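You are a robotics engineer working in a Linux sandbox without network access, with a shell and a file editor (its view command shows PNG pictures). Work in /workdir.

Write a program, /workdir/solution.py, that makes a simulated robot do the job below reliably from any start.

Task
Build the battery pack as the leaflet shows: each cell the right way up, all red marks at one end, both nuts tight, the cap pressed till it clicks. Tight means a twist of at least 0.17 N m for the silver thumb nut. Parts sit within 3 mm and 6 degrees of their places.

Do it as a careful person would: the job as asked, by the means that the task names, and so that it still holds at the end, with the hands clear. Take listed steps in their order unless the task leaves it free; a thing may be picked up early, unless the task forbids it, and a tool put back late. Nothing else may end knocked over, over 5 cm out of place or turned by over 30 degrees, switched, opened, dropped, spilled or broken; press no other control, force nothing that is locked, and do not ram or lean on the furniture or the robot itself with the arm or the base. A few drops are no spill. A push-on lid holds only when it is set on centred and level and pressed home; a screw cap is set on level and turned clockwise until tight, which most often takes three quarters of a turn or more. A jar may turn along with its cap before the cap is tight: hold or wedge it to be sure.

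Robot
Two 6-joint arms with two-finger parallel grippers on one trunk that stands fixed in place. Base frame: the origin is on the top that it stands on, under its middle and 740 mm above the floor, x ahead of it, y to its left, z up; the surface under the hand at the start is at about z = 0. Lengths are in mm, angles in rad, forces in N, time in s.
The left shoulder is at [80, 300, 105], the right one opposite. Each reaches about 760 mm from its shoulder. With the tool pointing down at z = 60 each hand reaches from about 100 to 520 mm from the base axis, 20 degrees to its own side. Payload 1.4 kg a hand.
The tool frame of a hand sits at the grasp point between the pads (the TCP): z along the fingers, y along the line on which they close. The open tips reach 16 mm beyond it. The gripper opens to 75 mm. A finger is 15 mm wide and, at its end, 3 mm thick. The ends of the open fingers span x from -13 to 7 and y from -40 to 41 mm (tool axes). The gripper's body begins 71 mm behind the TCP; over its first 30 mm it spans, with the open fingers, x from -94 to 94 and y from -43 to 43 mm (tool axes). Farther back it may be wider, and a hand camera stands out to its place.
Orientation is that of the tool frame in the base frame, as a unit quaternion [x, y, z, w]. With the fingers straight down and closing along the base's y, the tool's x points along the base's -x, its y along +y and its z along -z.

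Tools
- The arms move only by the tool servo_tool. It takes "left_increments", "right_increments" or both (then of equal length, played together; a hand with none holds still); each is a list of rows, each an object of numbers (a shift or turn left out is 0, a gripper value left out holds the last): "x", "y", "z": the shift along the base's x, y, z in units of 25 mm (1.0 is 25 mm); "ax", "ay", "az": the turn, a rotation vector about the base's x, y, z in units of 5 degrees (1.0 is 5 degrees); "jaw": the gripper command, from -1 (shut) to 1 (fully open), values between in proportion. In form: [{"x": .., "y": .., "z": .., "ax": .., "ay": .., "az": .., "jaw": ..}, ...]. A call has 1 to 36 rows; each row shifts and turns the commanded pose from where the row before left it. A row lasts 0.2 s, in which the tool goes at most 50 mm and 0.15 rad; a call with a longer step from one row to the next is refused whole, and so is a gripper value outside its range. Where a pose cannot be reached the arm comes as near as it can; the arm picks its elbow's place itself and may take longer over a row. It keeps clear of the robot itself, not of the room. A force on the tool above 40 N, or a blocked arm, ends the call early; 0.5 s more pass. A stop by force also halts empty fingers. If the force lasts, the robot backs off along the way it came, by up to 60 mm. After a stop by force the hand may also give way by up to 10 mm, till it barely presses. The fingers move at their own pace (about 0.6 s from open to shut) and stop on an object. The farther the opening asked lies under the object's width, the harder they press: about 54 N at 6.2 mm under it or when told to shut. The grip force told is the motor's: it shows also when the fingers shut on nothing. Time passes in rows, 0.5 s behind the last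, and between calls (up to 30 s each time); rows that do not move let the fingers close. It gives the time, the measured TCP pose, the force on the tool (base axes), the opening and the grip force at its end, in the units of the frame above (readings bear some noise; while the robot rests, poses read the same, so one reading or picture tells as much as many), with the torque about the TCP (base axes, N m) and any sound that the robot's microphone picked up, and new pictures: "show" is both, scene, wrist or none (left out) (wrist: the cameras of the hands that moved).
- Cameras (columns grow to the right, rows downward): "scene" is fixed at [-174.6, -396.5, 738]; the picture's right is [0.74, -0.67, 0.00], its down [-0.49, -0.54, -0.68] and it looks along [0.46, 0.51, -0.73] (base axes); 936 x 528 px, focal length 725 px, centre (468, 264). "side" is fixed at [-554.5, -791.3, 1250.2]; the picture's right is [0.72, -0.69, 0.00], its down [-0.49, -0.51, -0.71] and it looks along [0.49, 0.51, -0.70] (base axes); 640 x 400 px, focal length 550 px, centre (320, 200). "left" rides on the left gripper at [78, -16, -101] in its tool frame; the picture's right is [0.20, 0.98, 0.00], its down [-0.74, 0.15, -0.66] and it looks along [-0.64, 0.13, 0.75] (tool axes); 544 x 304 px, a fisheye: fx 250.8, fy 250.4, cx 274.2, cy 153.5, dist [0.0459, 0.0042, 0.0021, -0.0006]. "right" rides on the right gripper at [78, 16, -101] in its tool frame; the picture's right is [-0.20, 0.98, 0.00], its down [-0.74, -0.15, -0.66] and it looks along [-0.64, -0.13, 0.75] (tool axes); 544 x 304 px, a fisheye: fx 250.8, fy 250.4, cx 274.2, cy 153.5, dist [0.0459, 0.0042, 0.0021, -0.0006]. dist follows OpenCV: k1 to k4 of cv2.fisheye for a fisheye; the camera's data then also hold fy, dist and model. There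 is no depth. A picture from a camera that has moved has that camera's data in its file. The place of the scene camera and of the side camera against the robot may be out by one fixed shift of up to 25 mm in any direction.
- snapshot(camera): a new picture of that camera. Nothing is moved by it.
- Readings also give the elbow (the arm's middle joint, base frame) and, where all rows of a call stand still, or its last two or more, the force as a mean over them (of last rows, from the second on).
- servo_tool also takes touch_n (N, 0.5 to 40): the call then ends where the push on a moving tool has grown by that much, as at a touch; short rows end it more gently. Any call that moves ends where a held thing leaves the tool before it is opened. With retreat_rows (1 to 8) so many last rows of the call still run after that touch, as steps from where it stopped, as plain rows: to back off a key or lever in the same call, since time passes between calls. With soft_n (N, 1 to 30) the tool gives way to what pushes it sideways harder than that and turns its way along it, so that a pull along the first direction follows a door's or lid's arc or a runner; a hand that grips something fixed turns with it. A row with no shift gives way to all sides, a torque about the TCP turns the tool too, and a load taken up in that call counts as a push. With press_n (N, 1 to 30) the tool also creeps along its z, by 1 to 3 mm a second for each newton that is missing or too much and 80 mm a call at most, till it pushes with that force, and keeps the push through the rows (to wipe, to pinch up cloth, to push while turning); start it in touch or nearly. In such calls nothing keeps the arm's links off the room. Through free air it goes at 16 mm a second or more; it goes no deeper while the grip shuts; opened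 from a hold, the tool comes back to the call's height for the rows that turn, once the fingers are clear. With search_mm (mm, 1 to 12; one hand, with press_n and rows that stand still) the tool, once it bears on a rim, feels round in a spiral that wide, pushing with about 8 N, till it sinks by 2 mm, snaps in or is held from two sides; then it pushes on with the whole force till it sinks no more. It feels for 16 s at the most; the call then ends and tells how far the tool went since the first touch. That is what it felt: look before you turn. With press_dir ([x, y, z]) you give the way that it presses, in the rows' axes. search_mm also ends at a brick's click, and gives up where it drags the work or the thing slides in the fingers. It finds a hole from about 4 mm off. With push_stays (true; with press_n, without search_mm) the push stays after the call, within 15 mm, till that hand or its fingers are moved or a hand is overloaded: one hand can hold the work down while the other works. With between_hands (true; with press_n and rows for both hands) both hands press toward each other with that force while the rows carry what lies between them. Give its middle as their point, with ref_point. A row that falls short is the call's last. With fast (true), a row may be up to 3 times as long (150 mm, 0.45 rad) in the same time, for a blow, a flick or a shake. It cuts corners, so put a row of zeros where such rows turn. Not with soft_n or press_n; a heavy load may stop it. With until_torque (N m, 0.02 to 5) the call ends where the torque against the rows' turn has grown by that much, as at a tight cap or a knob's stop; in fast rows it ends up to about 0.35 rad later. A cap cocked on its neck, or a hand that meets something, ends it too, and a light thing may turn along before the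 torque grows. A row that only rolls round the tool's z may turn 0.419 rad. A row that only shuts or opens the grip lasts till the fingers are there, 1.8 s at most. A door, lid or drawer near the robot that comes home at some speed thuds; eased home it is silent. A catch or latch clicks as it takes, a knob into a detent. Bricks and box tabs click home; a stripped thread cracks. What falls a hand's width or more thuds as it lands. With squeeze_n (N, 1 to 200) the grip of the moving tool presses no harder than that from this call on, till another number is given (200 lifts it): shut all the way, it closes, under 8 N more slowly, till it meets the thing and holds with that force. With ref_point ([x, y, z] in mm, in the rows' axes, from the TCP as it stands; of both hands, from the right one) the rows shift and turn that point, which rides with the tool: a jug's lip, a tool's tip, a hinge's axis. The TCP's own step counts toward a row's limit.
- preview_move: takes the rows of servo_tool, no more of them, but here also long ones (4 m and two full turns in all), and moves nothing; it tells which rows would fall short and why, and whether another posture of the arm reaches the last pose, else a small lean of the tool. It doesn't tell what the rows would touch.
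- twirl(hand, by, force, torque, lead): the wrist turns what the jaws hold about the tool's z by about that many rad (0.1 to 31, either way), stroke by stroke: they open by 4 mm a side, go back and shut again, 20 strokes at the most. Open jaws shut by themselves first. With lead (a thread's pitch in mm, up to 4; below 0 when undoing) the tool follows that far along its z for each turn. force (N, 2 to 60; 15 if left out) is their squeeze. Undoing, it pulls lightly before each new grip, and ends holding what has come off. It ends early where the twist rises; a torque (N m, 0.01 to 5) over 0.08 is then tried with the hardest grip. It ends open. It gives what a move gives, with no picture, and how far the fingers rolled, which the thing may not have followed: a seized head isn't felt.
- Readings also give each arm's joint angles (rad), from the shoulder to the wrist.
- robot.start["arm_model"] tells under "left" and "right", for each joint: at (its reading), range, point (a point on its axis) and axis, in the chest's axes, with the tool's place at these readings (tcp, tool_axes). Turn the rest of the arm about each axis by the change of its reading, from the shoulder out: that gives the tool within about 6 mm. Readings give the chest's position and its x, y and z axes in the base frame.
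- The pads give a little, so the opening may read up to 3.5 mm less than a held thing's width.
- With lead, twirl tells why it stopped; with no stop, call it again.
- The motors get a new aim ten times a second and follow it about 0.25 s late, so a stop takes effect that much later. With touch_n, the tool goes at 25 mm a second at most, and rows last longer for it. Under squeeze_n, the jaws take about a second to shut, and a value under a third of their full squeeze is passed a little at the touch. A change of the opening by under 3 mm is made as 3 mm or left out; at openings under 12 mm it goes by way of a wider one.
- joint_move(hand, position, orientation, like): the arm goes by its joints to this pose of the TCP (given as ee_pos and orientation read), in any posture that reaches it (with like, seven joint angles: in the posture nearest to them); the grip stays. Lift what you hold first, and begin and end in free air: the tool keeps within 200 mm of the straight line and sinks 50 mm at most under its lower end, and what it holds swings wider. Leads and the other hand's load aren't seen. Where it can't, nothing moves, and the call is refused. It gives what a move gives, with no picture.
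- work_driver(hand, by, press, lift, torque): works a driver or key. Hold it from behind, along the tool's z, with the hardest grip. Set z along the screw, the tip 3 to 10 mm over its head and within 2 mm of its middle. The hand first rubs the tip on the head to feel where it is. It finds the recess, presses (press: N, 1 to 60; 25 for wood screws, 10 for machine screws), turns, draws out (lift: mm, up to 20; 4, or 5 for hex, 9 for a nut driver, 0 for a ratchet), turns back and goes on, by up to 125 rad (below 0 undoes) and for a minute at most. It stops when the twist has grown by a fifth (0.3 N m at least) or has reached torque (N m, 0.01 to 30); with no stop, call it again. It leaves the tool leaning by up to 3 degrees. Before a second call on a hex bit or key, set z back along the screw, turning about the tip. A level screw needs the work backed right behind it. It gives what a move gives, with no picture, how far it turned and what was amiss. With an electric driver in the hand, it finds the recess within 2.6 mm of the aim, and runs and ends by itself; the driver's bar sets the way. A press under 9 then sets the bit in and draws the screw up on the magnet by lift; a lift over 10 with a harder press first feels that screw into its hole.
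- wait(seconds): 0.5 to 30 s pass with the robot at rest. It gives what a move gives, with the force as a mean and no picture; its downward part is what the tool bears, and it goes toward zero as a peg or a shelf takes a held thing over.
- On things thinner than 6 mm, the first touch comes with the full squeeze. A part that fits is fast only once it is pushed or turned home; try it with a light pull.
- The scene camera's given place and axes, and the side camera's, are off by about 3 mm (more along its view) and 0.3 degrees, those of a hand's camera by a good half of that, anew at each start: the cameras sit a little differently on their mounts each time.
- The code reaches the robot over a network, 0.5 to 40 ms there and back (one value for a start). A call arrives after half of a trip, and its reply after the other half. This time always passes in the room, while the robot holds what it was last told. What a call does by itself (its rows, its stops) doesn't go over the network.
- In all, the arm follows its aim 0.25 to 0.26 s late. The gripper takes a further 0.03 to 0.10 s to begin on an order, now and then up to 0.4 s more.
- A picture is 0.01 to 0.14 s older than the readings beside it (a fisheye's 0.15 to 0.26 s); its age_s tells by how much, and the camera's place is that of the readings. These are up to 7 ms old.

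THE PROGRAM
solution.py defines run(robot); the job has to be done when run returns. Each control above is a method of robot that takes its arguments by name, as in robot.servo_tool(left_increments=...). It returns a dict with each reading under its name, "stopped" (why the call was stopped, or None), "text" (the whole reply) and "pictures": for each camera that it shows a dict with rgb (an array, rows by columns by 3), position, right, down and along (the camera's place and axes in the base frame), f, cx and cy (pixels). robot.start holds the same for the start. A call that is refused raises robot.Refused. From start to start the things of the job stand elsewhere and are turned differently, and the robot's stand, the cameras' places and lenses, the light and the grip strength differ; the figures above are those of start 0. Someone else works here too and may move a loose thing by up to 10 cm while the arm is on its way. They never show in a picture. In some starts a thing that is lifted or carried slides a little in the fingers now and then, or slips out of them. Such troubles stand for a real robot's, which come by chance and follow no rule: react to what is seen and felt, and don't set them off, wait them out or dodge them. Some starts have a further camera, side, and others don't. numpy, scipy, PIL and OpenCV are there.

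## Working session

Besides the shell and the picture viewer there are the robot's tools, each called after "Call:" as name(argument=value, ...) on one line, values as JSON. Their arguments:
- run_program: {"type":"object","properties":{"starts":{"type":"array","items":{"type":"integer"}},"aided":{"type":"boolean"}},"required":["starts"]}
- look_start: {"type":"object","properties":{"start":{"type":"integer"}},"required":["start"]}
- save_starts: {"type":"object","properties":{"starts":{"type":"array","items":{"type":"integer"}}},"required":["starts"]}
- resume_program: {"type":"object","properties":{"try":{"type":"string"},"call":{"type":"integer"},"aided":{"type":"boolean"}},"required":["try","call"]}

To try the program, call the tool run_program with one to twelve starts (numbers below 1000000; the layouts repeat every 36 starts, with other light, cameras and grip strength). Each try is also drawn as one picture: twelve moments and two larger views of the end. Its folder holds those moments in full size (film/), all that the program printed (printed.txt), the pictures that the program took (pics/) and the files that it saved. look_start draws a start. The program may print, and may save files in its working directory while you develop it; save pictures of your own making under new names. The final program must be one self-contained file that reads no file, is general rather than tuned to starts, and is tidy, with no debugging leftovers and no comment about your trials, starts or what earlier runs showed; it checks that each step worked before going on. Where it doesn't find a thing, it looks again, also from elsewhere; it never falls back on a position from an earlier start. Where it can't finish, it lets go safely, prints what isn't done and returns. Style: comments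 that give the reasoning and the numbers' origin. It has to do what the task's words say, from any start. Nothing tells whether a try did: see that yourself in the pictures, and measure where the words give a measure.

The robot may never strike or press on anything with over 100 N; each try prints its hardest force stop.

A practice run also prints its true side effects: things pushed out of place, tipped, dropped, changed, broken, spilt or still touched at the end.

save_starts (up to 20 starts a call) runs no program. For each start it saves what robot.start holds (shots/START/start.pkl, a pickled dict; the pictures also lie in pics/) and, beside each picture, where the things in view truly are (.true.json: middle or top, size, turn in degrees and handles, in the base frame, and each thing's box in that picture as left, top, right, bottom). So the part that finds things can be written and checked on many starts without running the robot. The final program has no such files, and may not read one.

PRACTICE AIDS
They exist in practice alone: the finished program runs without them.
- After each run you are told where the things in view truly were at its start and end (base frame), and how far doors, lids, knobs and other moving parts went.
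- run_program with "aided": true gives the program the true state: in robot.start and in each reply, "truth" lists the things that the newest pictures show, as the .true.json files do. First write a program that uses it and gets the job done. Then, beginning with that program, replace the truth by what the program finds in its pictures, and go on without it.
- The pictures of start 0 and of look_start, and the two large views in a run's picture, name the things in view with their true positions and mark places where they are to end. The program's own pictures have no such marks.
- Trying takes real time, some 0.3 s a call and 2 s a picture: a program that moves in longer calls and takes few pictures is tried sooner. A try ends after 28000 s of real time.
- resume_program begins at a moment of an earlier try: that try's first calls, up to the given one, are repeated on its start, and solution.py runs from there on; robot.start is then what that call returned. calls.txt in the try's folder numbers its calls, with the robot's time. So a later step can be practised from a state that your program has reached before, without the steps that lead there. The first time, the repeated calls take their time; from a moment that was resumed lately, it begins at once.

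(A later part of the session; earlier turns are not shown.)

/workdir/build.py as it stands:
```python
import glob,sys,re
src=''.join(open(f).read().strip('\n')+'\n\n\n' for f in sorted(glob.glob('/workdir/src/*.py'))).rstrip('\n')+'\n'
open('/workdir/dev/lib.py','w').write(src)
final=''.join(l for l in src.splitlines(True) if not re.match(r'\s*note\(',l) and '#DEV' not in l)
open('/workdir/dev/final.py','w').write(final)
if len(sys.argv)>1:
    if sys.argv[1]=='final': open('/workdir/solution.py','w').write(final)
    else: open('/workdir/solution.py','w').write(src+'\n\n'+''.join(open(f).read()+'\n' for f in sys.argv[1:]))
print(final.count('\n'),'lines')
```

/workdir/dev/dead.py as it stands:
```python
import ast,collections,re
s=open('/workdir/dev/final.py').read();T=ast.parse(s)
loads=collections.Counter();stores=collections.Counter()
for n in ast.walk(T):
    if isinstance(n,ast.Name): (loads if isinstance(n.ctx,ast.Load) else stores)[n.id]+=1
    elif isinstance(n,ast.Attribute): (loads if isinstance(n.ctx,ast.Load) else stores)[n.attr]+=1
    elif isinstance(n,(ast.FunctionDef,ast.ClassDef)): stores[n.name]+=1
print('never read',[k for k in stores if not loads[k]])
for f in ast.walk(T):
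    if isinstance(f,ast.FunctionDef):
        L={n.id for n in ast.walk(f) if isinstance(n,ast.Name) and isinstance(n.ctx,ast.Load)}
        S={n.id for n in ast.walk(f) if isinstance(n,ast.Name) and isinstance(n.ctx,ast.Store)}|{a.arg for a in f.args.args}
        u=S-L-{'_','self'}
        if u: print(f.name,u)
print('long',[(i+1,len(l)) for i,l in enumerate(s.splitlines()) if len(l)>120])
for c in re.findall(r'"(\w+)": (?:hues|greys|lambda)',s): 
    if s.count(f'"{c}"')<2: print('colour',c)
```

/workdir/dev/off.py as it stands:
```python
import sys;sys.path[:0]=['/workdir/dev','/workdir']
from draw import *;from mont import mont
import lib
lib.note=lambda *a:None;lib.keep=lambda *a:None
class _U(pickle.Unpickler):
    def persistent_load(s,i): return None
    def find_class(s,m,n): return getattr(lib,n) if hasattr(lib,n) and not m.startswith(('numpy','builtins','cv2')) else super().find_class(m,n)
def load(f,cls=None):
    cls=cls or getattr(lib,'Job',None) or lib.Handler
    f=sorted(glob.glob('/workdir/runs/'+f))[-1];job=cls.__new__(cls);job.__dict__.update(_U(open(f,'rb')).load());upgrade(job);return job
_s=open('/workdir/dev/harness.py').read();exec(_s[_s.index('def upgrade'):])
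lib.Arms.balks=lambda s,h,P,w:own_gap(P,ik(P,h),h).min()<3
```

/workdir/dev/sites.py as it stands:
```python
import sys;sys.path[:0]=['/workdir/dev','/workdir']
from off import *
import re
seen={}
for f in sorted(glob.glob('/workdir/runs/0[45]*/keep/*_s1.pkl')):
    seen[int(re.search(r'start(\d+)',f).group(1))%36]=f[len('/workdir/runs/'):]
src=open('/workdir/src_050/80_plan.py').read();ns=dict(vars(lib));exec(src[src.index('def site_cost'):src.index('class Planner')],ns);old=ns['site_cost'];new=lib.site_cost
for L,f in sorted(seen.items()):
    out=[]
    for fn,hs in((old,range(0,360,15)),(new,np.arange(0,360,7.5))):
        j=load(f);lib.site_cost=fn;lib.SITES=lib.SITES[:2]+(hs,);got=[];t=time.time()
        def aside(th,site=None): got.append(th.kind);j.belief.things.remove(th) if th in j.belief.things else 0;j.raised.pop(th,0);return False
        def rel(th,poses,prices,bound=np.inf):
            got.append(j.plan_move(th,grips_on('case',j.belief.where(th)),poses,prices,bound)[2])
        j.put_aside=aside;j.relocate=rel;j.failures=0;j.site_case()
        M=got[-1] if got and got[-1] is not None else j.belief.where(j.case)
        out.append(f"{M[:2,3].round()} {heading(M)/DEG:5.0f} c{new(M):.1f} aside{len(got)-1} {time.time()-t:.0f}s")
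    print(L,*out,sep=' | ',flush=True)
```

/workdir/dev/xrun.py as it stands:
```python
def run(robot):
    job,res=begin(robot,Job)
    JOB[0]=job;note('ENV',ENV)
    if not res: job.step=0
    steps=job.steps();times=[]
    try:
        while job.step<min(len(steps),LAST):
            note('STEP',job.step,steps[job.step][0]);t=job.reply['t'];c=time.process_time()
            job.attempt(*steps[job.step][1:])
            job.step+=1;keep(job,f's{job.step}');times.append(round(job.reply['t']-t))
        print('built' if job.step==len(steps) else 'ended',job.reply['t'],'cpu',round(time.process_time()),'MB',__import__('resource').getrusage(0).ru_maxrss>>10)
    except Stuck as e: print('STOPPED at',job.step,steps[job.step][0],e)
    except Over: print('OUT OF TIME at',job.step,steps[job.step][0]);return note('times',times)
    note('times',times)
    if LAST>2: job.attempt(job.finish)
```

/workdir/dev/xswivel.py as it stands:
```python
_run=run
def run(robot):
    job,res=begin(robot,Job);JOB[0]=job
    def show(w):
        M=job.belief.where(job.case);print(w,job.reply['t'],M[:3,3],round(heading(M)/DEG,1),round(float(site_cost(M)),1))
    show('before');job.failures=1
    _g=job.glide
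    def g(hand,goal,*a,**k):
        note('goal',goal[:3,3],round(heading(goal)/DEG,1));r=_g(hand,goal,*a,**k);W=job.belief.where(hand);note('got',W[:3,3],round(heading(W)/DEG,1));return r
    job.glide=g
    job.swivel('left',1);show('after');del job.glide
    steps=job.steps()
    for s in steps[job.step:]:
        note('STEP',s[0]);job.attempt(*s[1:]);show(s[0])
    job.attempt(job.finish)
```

```bash
cd /workdir; ls -l --time-style=full-iso dev/sites.py dev/xswivel.py runs/053_start80/solution.py runs/053_start80/trace.txt dev/refinal.py | awk '{print $7,$9}'; ls -d runs/05[2-9]*; grep -v "preview\|screw" runs/053_start80/trace.txt | cut -c1-170 | head -90
```

```text
00:54:28.864339505 dev/refinal.py
00:56:56.502183907 dev/sites.py
01:00:57.097745014 dev/xswivel.py
01:01:33.687814323 runs/053_start80/solution.py
02:04:40.919413687 runs/053_start80/trace.txt
runs/053_start80
760 t1243.6 swivel>hold>close_in>travel n11  l[168.0, 8.8, 80.4] F[-2, -2, 1] w74.7  
761 t1244.4 swivel>hold>close_in>sight>see>look n1 {'show': 'wrist'} l[167.7, 8.7, 80.5] F[0, 0, 1] w74.7  
   # fit0 l case q0.60 n152 ok d[0.2, -0.6, 0.4] [0.1, 0.0, 0.1] sd[1.3, 1.3, 1.5]
   # goal [165.35  11.82  55.1 ] 90.1
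762 t1245.4 swivel>hold>close_in>g>glide n2  l[168.4, 9.8, 57.5] F[1, 0, 2] w74.7  
   # got [165.11   9.68  55.92] 89.5
763 t1246.2 swivel>hold>close_in>sight>see>look n1 {'show': 'wrist'} l[168.5, 9.9, 57.5] F[-1, 0, 0] w74.7  
   # fit1 l case q0.71 n133 ok d[-0.1, -0.4, 0.0] [0.4, -0.0, 0.1] sd[1.0, 0.7, 1.1]
   # goal [165.44  11.81  38.1 ] 90.1
764 t1247.4 swivel>hold>close_in>g>glide n3  l[169.5, 9.1, 40.6] F[-1, -1, 4] w74.7  
   # got [165.96   9.01  38.98] 89.6
765 t1248.1 swivel>hold>close_in>settle n1  l[168.6, 11.8, 37.2] F[0, -1, 1] w74.7  
   # grip miss [-0.3 -0.2 -0.4]
766 t1249.7 swivel>hold>jaws n2  l[168.6, 11.7, 37.1] F[0, 0, 0] w57.1  
   # goal [164.98  23.53  35.56] 90.0
767 t1251.0 swivel>g>glide n4  l[168.3, 17.9, 37.0] F[0, -4, 0] w57.1  
   # got [165.28  17.79  35.3 ] 90.0
768 t1251.8 swivel>settle n1  l[167.8, 20.8, 37.2] F[-1, 0, 0] w57.1  
769 t1252.5 swivel>settle n1  l[168.7, 22.6, 37.2] F[1, -4, -1] w57.1  
   # goal [165.57  22.47  35.61] 89.8
770 t1253.2 swivel>g>glide n1  l[167.2, 21.7, 36.8] F[-2, 5, 1] w57.1  
   # got [164.04  21.59  35.13] 89.6
771 t1255.2 swivel>let_go>jaws n2  l[167.6, 22.0, 36.9] F[0, 0, 1] w73.2  
   # goal [164.7   22.11  77.4 ] 89.8
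772 t1256.5 swivel>let_go>withdraw>g>glide n4  l[165.8, 21.4, 75.2] F[0, 1, -1] w73.2  
   # got [162.94  21.28  73.61] 89.9
773 t1262.5 swivel>let_go>park>travel n23  l[265.0, 349.7, 233.9] F[2, 2, 3] w73.2  
   # STEP tighten the second nut
   # FAILED the pack cannot be held where it stands
781 t1272.7 attempt>run_down>swivel>hold>close_in>travel n30  l[166.4, 18.8, 80.4] F[0, 0, 1] w73.2  
782 t1273.5 attempt>run_down>swivel>hold>close_in>sight>see>look n1 {'show': 'wrist'} l[166.4, 18.9, 80.4] F[0, 0, 0] w73.2  
   # fit2 l case q0.58 n148 ok d[-0.2, -0.3, 0.5] [0.1, 0.2, 0.1] sd[3.6, 3.6, 1.4]
783 t1274.5 attempt>run_down>swivel>hold>close_in>glide n2  l[166.9, 18.2, 57.7] F[0, 0, 1] w73.2  
784 t1275.2 attempt>run_down>swivel>hold>close_in>sight>see>look n1 {'show': 'wrist'} l[166.8, 18.2, 57.7] F[1, -1, -1] w73.2  
   # fit3 l case q0.68 n132 ok d[-0.2, -0.4, 0.0] [0.4, -0.1, 0.0] sd[1.2, 0.8, 1.1]
785 t1276.4 attempt>run_down>swivel>hold>close_in>glide n3  l[166.7, 18.8, 40.3] F[0, 0, 1] w73.2  
786 t1277.1 attempt>run_down>swivel>hold>close_in>settle n1  l[166.9, 20.2, 36.8] F[0, -1, 1] w73.2  
787 t1277.8 attempt>run_down>swivel>hold>close_in>settle n1  l[167.6, 21.8, 36.1] F[1, -4, 0] w73.2  
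   # grip miss [0.6 0.1 0.3]
788 t1279.0 attempt>run_down>swivel>hold>jaws n2  l[167.6, 21.7, 36.0] F[1, 1, 0] w57.1  
789 t1280.2 attempt>run_down>swivel>glide n3  l[163.6, 22.1, 36.1] F[2, 4, 1] w57.1  
790 t1280.9 attempt>run_down>swivel>settle n1  l[161.8, 22.9, 36.0] F[3, -2, 1] w57.1  
791 t1281.6 attempt>run_down>swivel>glide n1  l[161.8, 22.4, 35.9] F[0, 8, 1] w57.1  
792 t1283.4 attempt>run_down>swivel>let_go>jaws n2  l[162.2, 22.8, 36.0] F[0, 0, 0] w73.2  
793 t1284.7 attempt>run_down>swivel>let_go>withdraw>glide n4  l[161.6, 19.7, 74.9] F[1, 0, -1] w73.2  
794 t1292.9 attempt>run_down>swivel>let_go>park>travel n29  l[262.2, 349.3, 234.2] F[-1, 0, -3] w73.2  
796 t1299.2 attempt>run_down>hold>close_in>travel n24  r[178.9, -114.4, 81.5] F[-1, 1, 1] w75.0  
797 t1299.9 attempt>run_down>hold>close_in>sight>see>look n1 {'show': 'wrist'} r[178.7, -114.4, 81.5] F[0, 1, 0] w75.0  
   # fit4 r case q0.55 n241 ok d[-0.5, -1.2, -1.2] [0.2, 0.2, 0.1] sd[3.5, 3.6, 1.3]
798 t1300.9 attempt>run_down>hold>close_in>glide n2  r[180.2, -113.2, 58.3] F[0, 1, 1] w75.0  
799 t1301.6 attempt>run_down>hold>close_in>sight>see>look n1 {'show': 'wrist'} r[180.1, -113.1, 58.3] F[0, 1, 1] w75.0  
   # fit5 r case q0.62 n175 ok d[-0.1, 0.8, 0.2] [0.2, -0.2, 0.2] sd[1.0, 0.9, 0.9]
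800 t1302.8 attempt>run_down>hold>close_in>glide n3  r[178.7, -113.9, 43.1] F[1, -1, 2] w75.0  
801 t1303.5 attempt>run_down>hold>close_in>settle n1  r[179.5, -113.8, 41.4] F[0, -1, 0] w75.0  
   # grip miss [-0.1 -0.2 -0.8]
802 t1305.1 attempt>run_down>hold>jaws n2  r[179.6, -114.0, 41.4] F[0, 0, 1] w57.1  
   # span 172 408
   # fit6 l case q0.75 n108 ok d[1.3, 0.3, -0.3] [0.6, -0.1, 0.2] sd[2.1, 2.2, 1.5]
   # fit7 l nut q0.87 n58 ok d[-0.2, -0.3, -0.8] [-0.0, 0.0, 0.0] sd[1.1, 1.0, 2.4]
   # stroke 236 None [-0.05, 0.09, 0.05] 99.0
   # stroke 236 None [-0.34, 0.02, 0.08] 98.3
   # stroke 235 None [-0.09, 0.08, 0.01] 97.6
   # stroke 235 None [-0.34, 0.12, 0.09] 97.0
   # stroke 235 None [-0.36, 0.01, -0.02] 96.3
   # stroke 235 None [-0.28, 0.17, 0.08] 95.7
   # stroke 235 None [-0.46, -0.05, 0.05] 95.0
   # stroke 235 None [-0.19, 0.14, 0.07] 94.4
   # stroke 235 None [-0.09, 0.08, 0.07] 93.7
   # stroke 76 stopped in row 35 (left hand): the torque grew by the amount asked; the commanded pose is now the measured one [-0.12, 0.02, 0.01] 93.1
   # stroke 12 stopped in row 7 (left hand): the torque grew by the amount asked; the commanded pose is now the measured one [-0.02, -0.02, 0.1] 93.1
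   # fit8 l case q0.74 n214 ok d[0.2, -0.2, 0.2] [-0.1, 0.3, -0.2] sd[1.7, 1.6, 1.3]
   # fit9 l nut q0.86 n58 ok d[-0.2, 0.5, 0.3] [-0.5, -0.3, -0.0] sd[0.9, 1.1, 2.5]
   # nut [59.9 -0.  93.2] True
887 t1541.5 attempt>run_down>park>travel n14  l[262.9, 350.8, 236.9] F[1, 0, 2] w46.2  
888 t1542.7 attempt>run_down>let_go>jaws n2  r[179.7, -113.6, 41.4] F[0, 1, 0] w73.2  
889 t1544.0 attempt>run_down>let_go>withdraw>glide n4  r[178.5, -113.6, 82.4] F[-1, -1, -1] w73.2  
890 t1550.2 attempt>run_down>let_go>park>travel n24  r[270.5, -354.2, 238.9] F[-2, -1, -3] w73.2  
   # STEP tighten the first nut
893 t1555.9 attempt>run_down>hold>close_in>travel n22  l[163.0, 20.7, 79.1] F[0, 1, 2] w75.0  
894 t1556.7 attempt>run_down>hold>close_in>sight>see>look n1 {'show': 'wrist'} l[163.0, 20.8, 79.1] F[0, 0, 1] w75.0  
   # fit10 l case q0.54 n195 ok d[-0.6, 0.5, -0.1] [0.1, 0.1, -0.6] sd[2.1, 2.0, 1.4]
895 t1557.7 attempt>run_down>hold>close_in>glide n2  l[163.2, 21.1, 57.8] F[0, -1, 3] w75.0  
896 t1558.4 attempt>run_down>hold>close_in>sight>see>look n1 {'show': 'wrist'} l[163.5, 21.2, 57.8] F[-1, 0, 2] w75.0  
   # fit11 l case q0.50 n133 ok d[-0.4, -0.7, -0.1] [0.3, 0.0, -0.1] sd[1.2, 0.7, 1.0]
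897 t1559.8 attempt>run_down>hold>close_in>glide n3  l[163.6, 20.2, 41.4] F[-1, 0, 3] w75.0  
898 t1560.5 attempt>run_down>hold>close_in>settle n1  l[163.8, 21.7, 38.1] F[0, 0, 2] w75.0  
   # grip miss [-0.9 -0.2 -0.8]
899 t1562.2 attempt>run_down>hold>jaws n2  l[163.5, 21.3, 38.2] F[0, 0, 1] w57.2  
   # span 300 540
   # fit12 r case q0.69 n233 ok d[0.8, -0.5, 0.4] [0.1, 0.4, 1.0] sd[2.2, 2.1, 1.4]
```

```bash
cd /workdir && top -bn1 | head -12; df -h /workdir | tail -1; ls -l --time-style=full-iso runs/053_start80/pics | awk '{print $7,$9}' | sort | sed -n '2,3p;$p'; awk '$2>690 && $2<760' runs/051_start157/calls.txt | grep servo | awk '{printf "%s:%s ",$1,$2}'
```

```text
top - 02:06:25 up 19:19,  0 users,  load average: 0.07, 0.05, 0.01
Tasks: 82 total, 1 running, 81 sleep, 0 d-sleep, 0 stopped, 0 zombie
%Cpu(s):  0.0 us,  2.5 sy,  0.0 ni, 97.5 id,  0.0 wa,  0.0 hi,  0.0 si,  0.0 st 
MiB Mem :   3984.7 total,   3073.0 free,    437.2 used,    769.3 buff/cache     
MiB Swap:      0.0 total,      0.0 free,      0.0 used.   3547.5 avail Mem 

  PID USER      PR  NI    VIRT    RES    SHR S  %CPU  %MEM     TIME+ COMMAND
    1 root      10 -10   67300  14912   9976 S   5.0   0.4   6:06.20 process_a+
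    2 root      20   0       0      0      0 S   0.0   0.0   0:00.01 kthreadd
    3 root      20   0       0      0      0 S   0.0   0.0   0:00.00 pool_work+
    4 root       0 -20       0      0      0 I   0.0   0.0   0:00.00 kworker/R+
    5 root       0 -20       0      0      0 I   0.0   0.0   0:00.00 kworker/R+
/dev/vda        252G   15G   67G  19% /
00:00:00.000000000 1003_left.json
00:00:00.000000000 1003_left.png
00:00:00.000000000 999_left.png
443:690.3 444:697.2 445:697.9 446:699.8 447:700.5 448:701.4 449:702.1 450:702.8 451:703.9 452:704.8 453:705.9 454:707.0 455:707.8 469:713.0 470:713.7 471:714.6 472:715.4 473:716.5 474:717.2 475:718.1 476:719.5 477:726.3 480:733.8 481:734.5 482:735.4 483:736.1 484:737.3 485:738.0 486:738.7 487:739.6 488:741.3 489:742.4 490:743.6 491:744.9 492:752.9 493:754.9 
```

View /workdir/runs/051_start157/film.png

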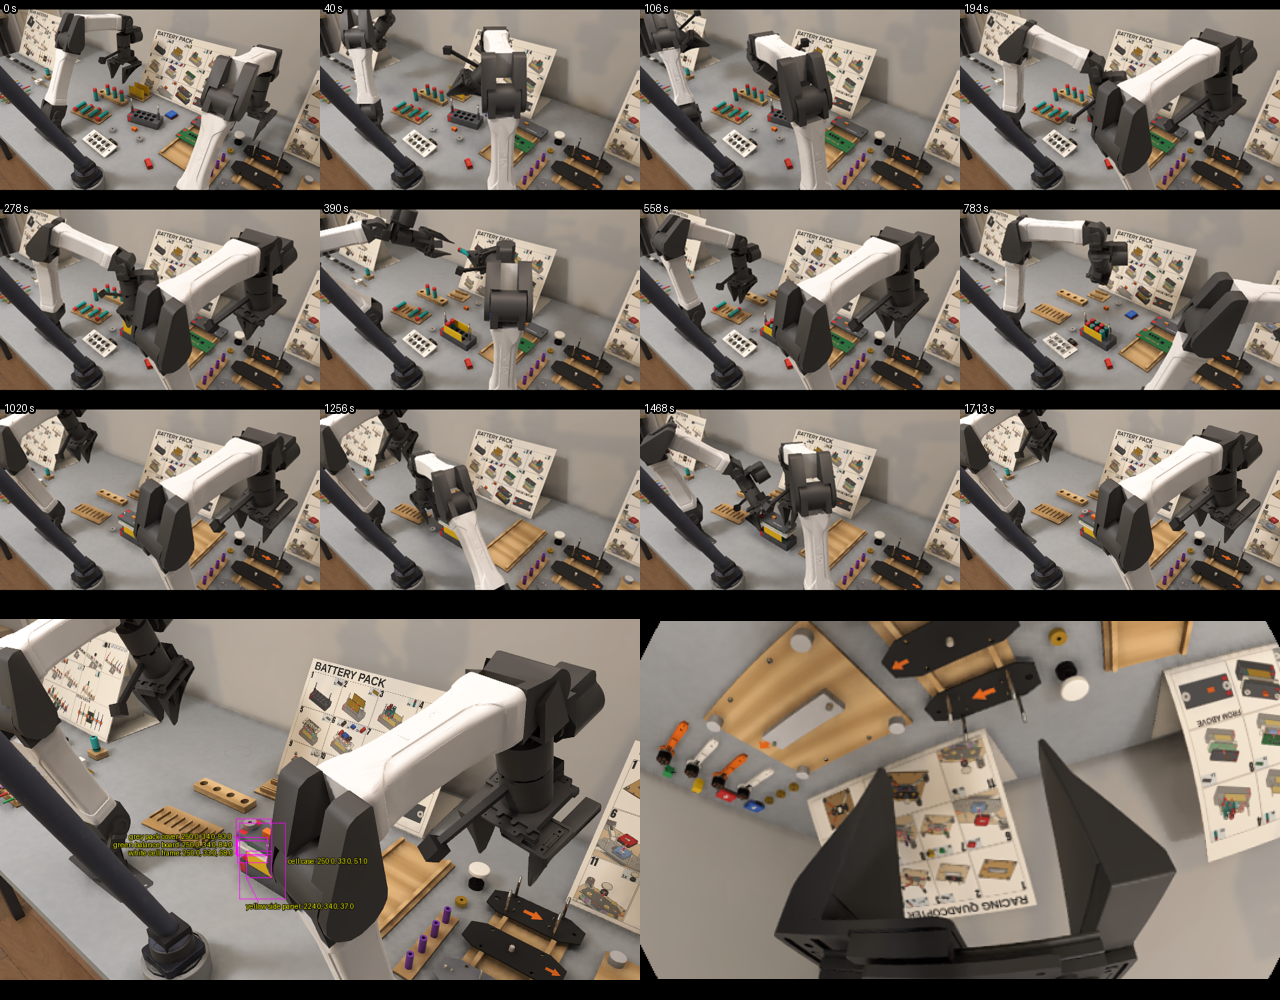

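```bash
cd /workdir && sed -i 's/except Stuck as e: print/except FAILURES as e: print/' dev/xrun.py && python3 build.py dev/harness.py dev/xrun.py dev/all.py && ./py dev/dead.py && tail -18 solution.py
```

```text
2642 lines
never read ['__call__', '_']
grade {'h'}
long []
def run(robot):
    job,res=begin(robot,Job)
    JOB[0]=job;note('ENV',ENV)
    if not res: job.step=0
    steps=job.steps();times=[]
    try:
        while job.step<min(len(steps),LAST):
            note('STEP',job.step,steps[job.step][0]);t=job.reply['t'];c=time.process_time()
            job.attempt(*steps[job.step][1:])
            job.step+=1;keep(job,f's{job.step}');times.append(round(job.reply['t']-t))
        print('built' if job.step==len(steps) else 'ended',job.reply['t'],'cpu',round(time.process_time()),'MB',__import__('resource').getrusage(0).ru_maxrss>>10)
    except FAILURES as e: print('STOPPED at',job.step,steps[job.step][0],e)
    except Over: print('OUT OF TIME at',job.step,steps[job.step][0]);return note('times',times)
    note('times',times)
    if LAST>2: job.attempt(job.finish)

LAST=99
```

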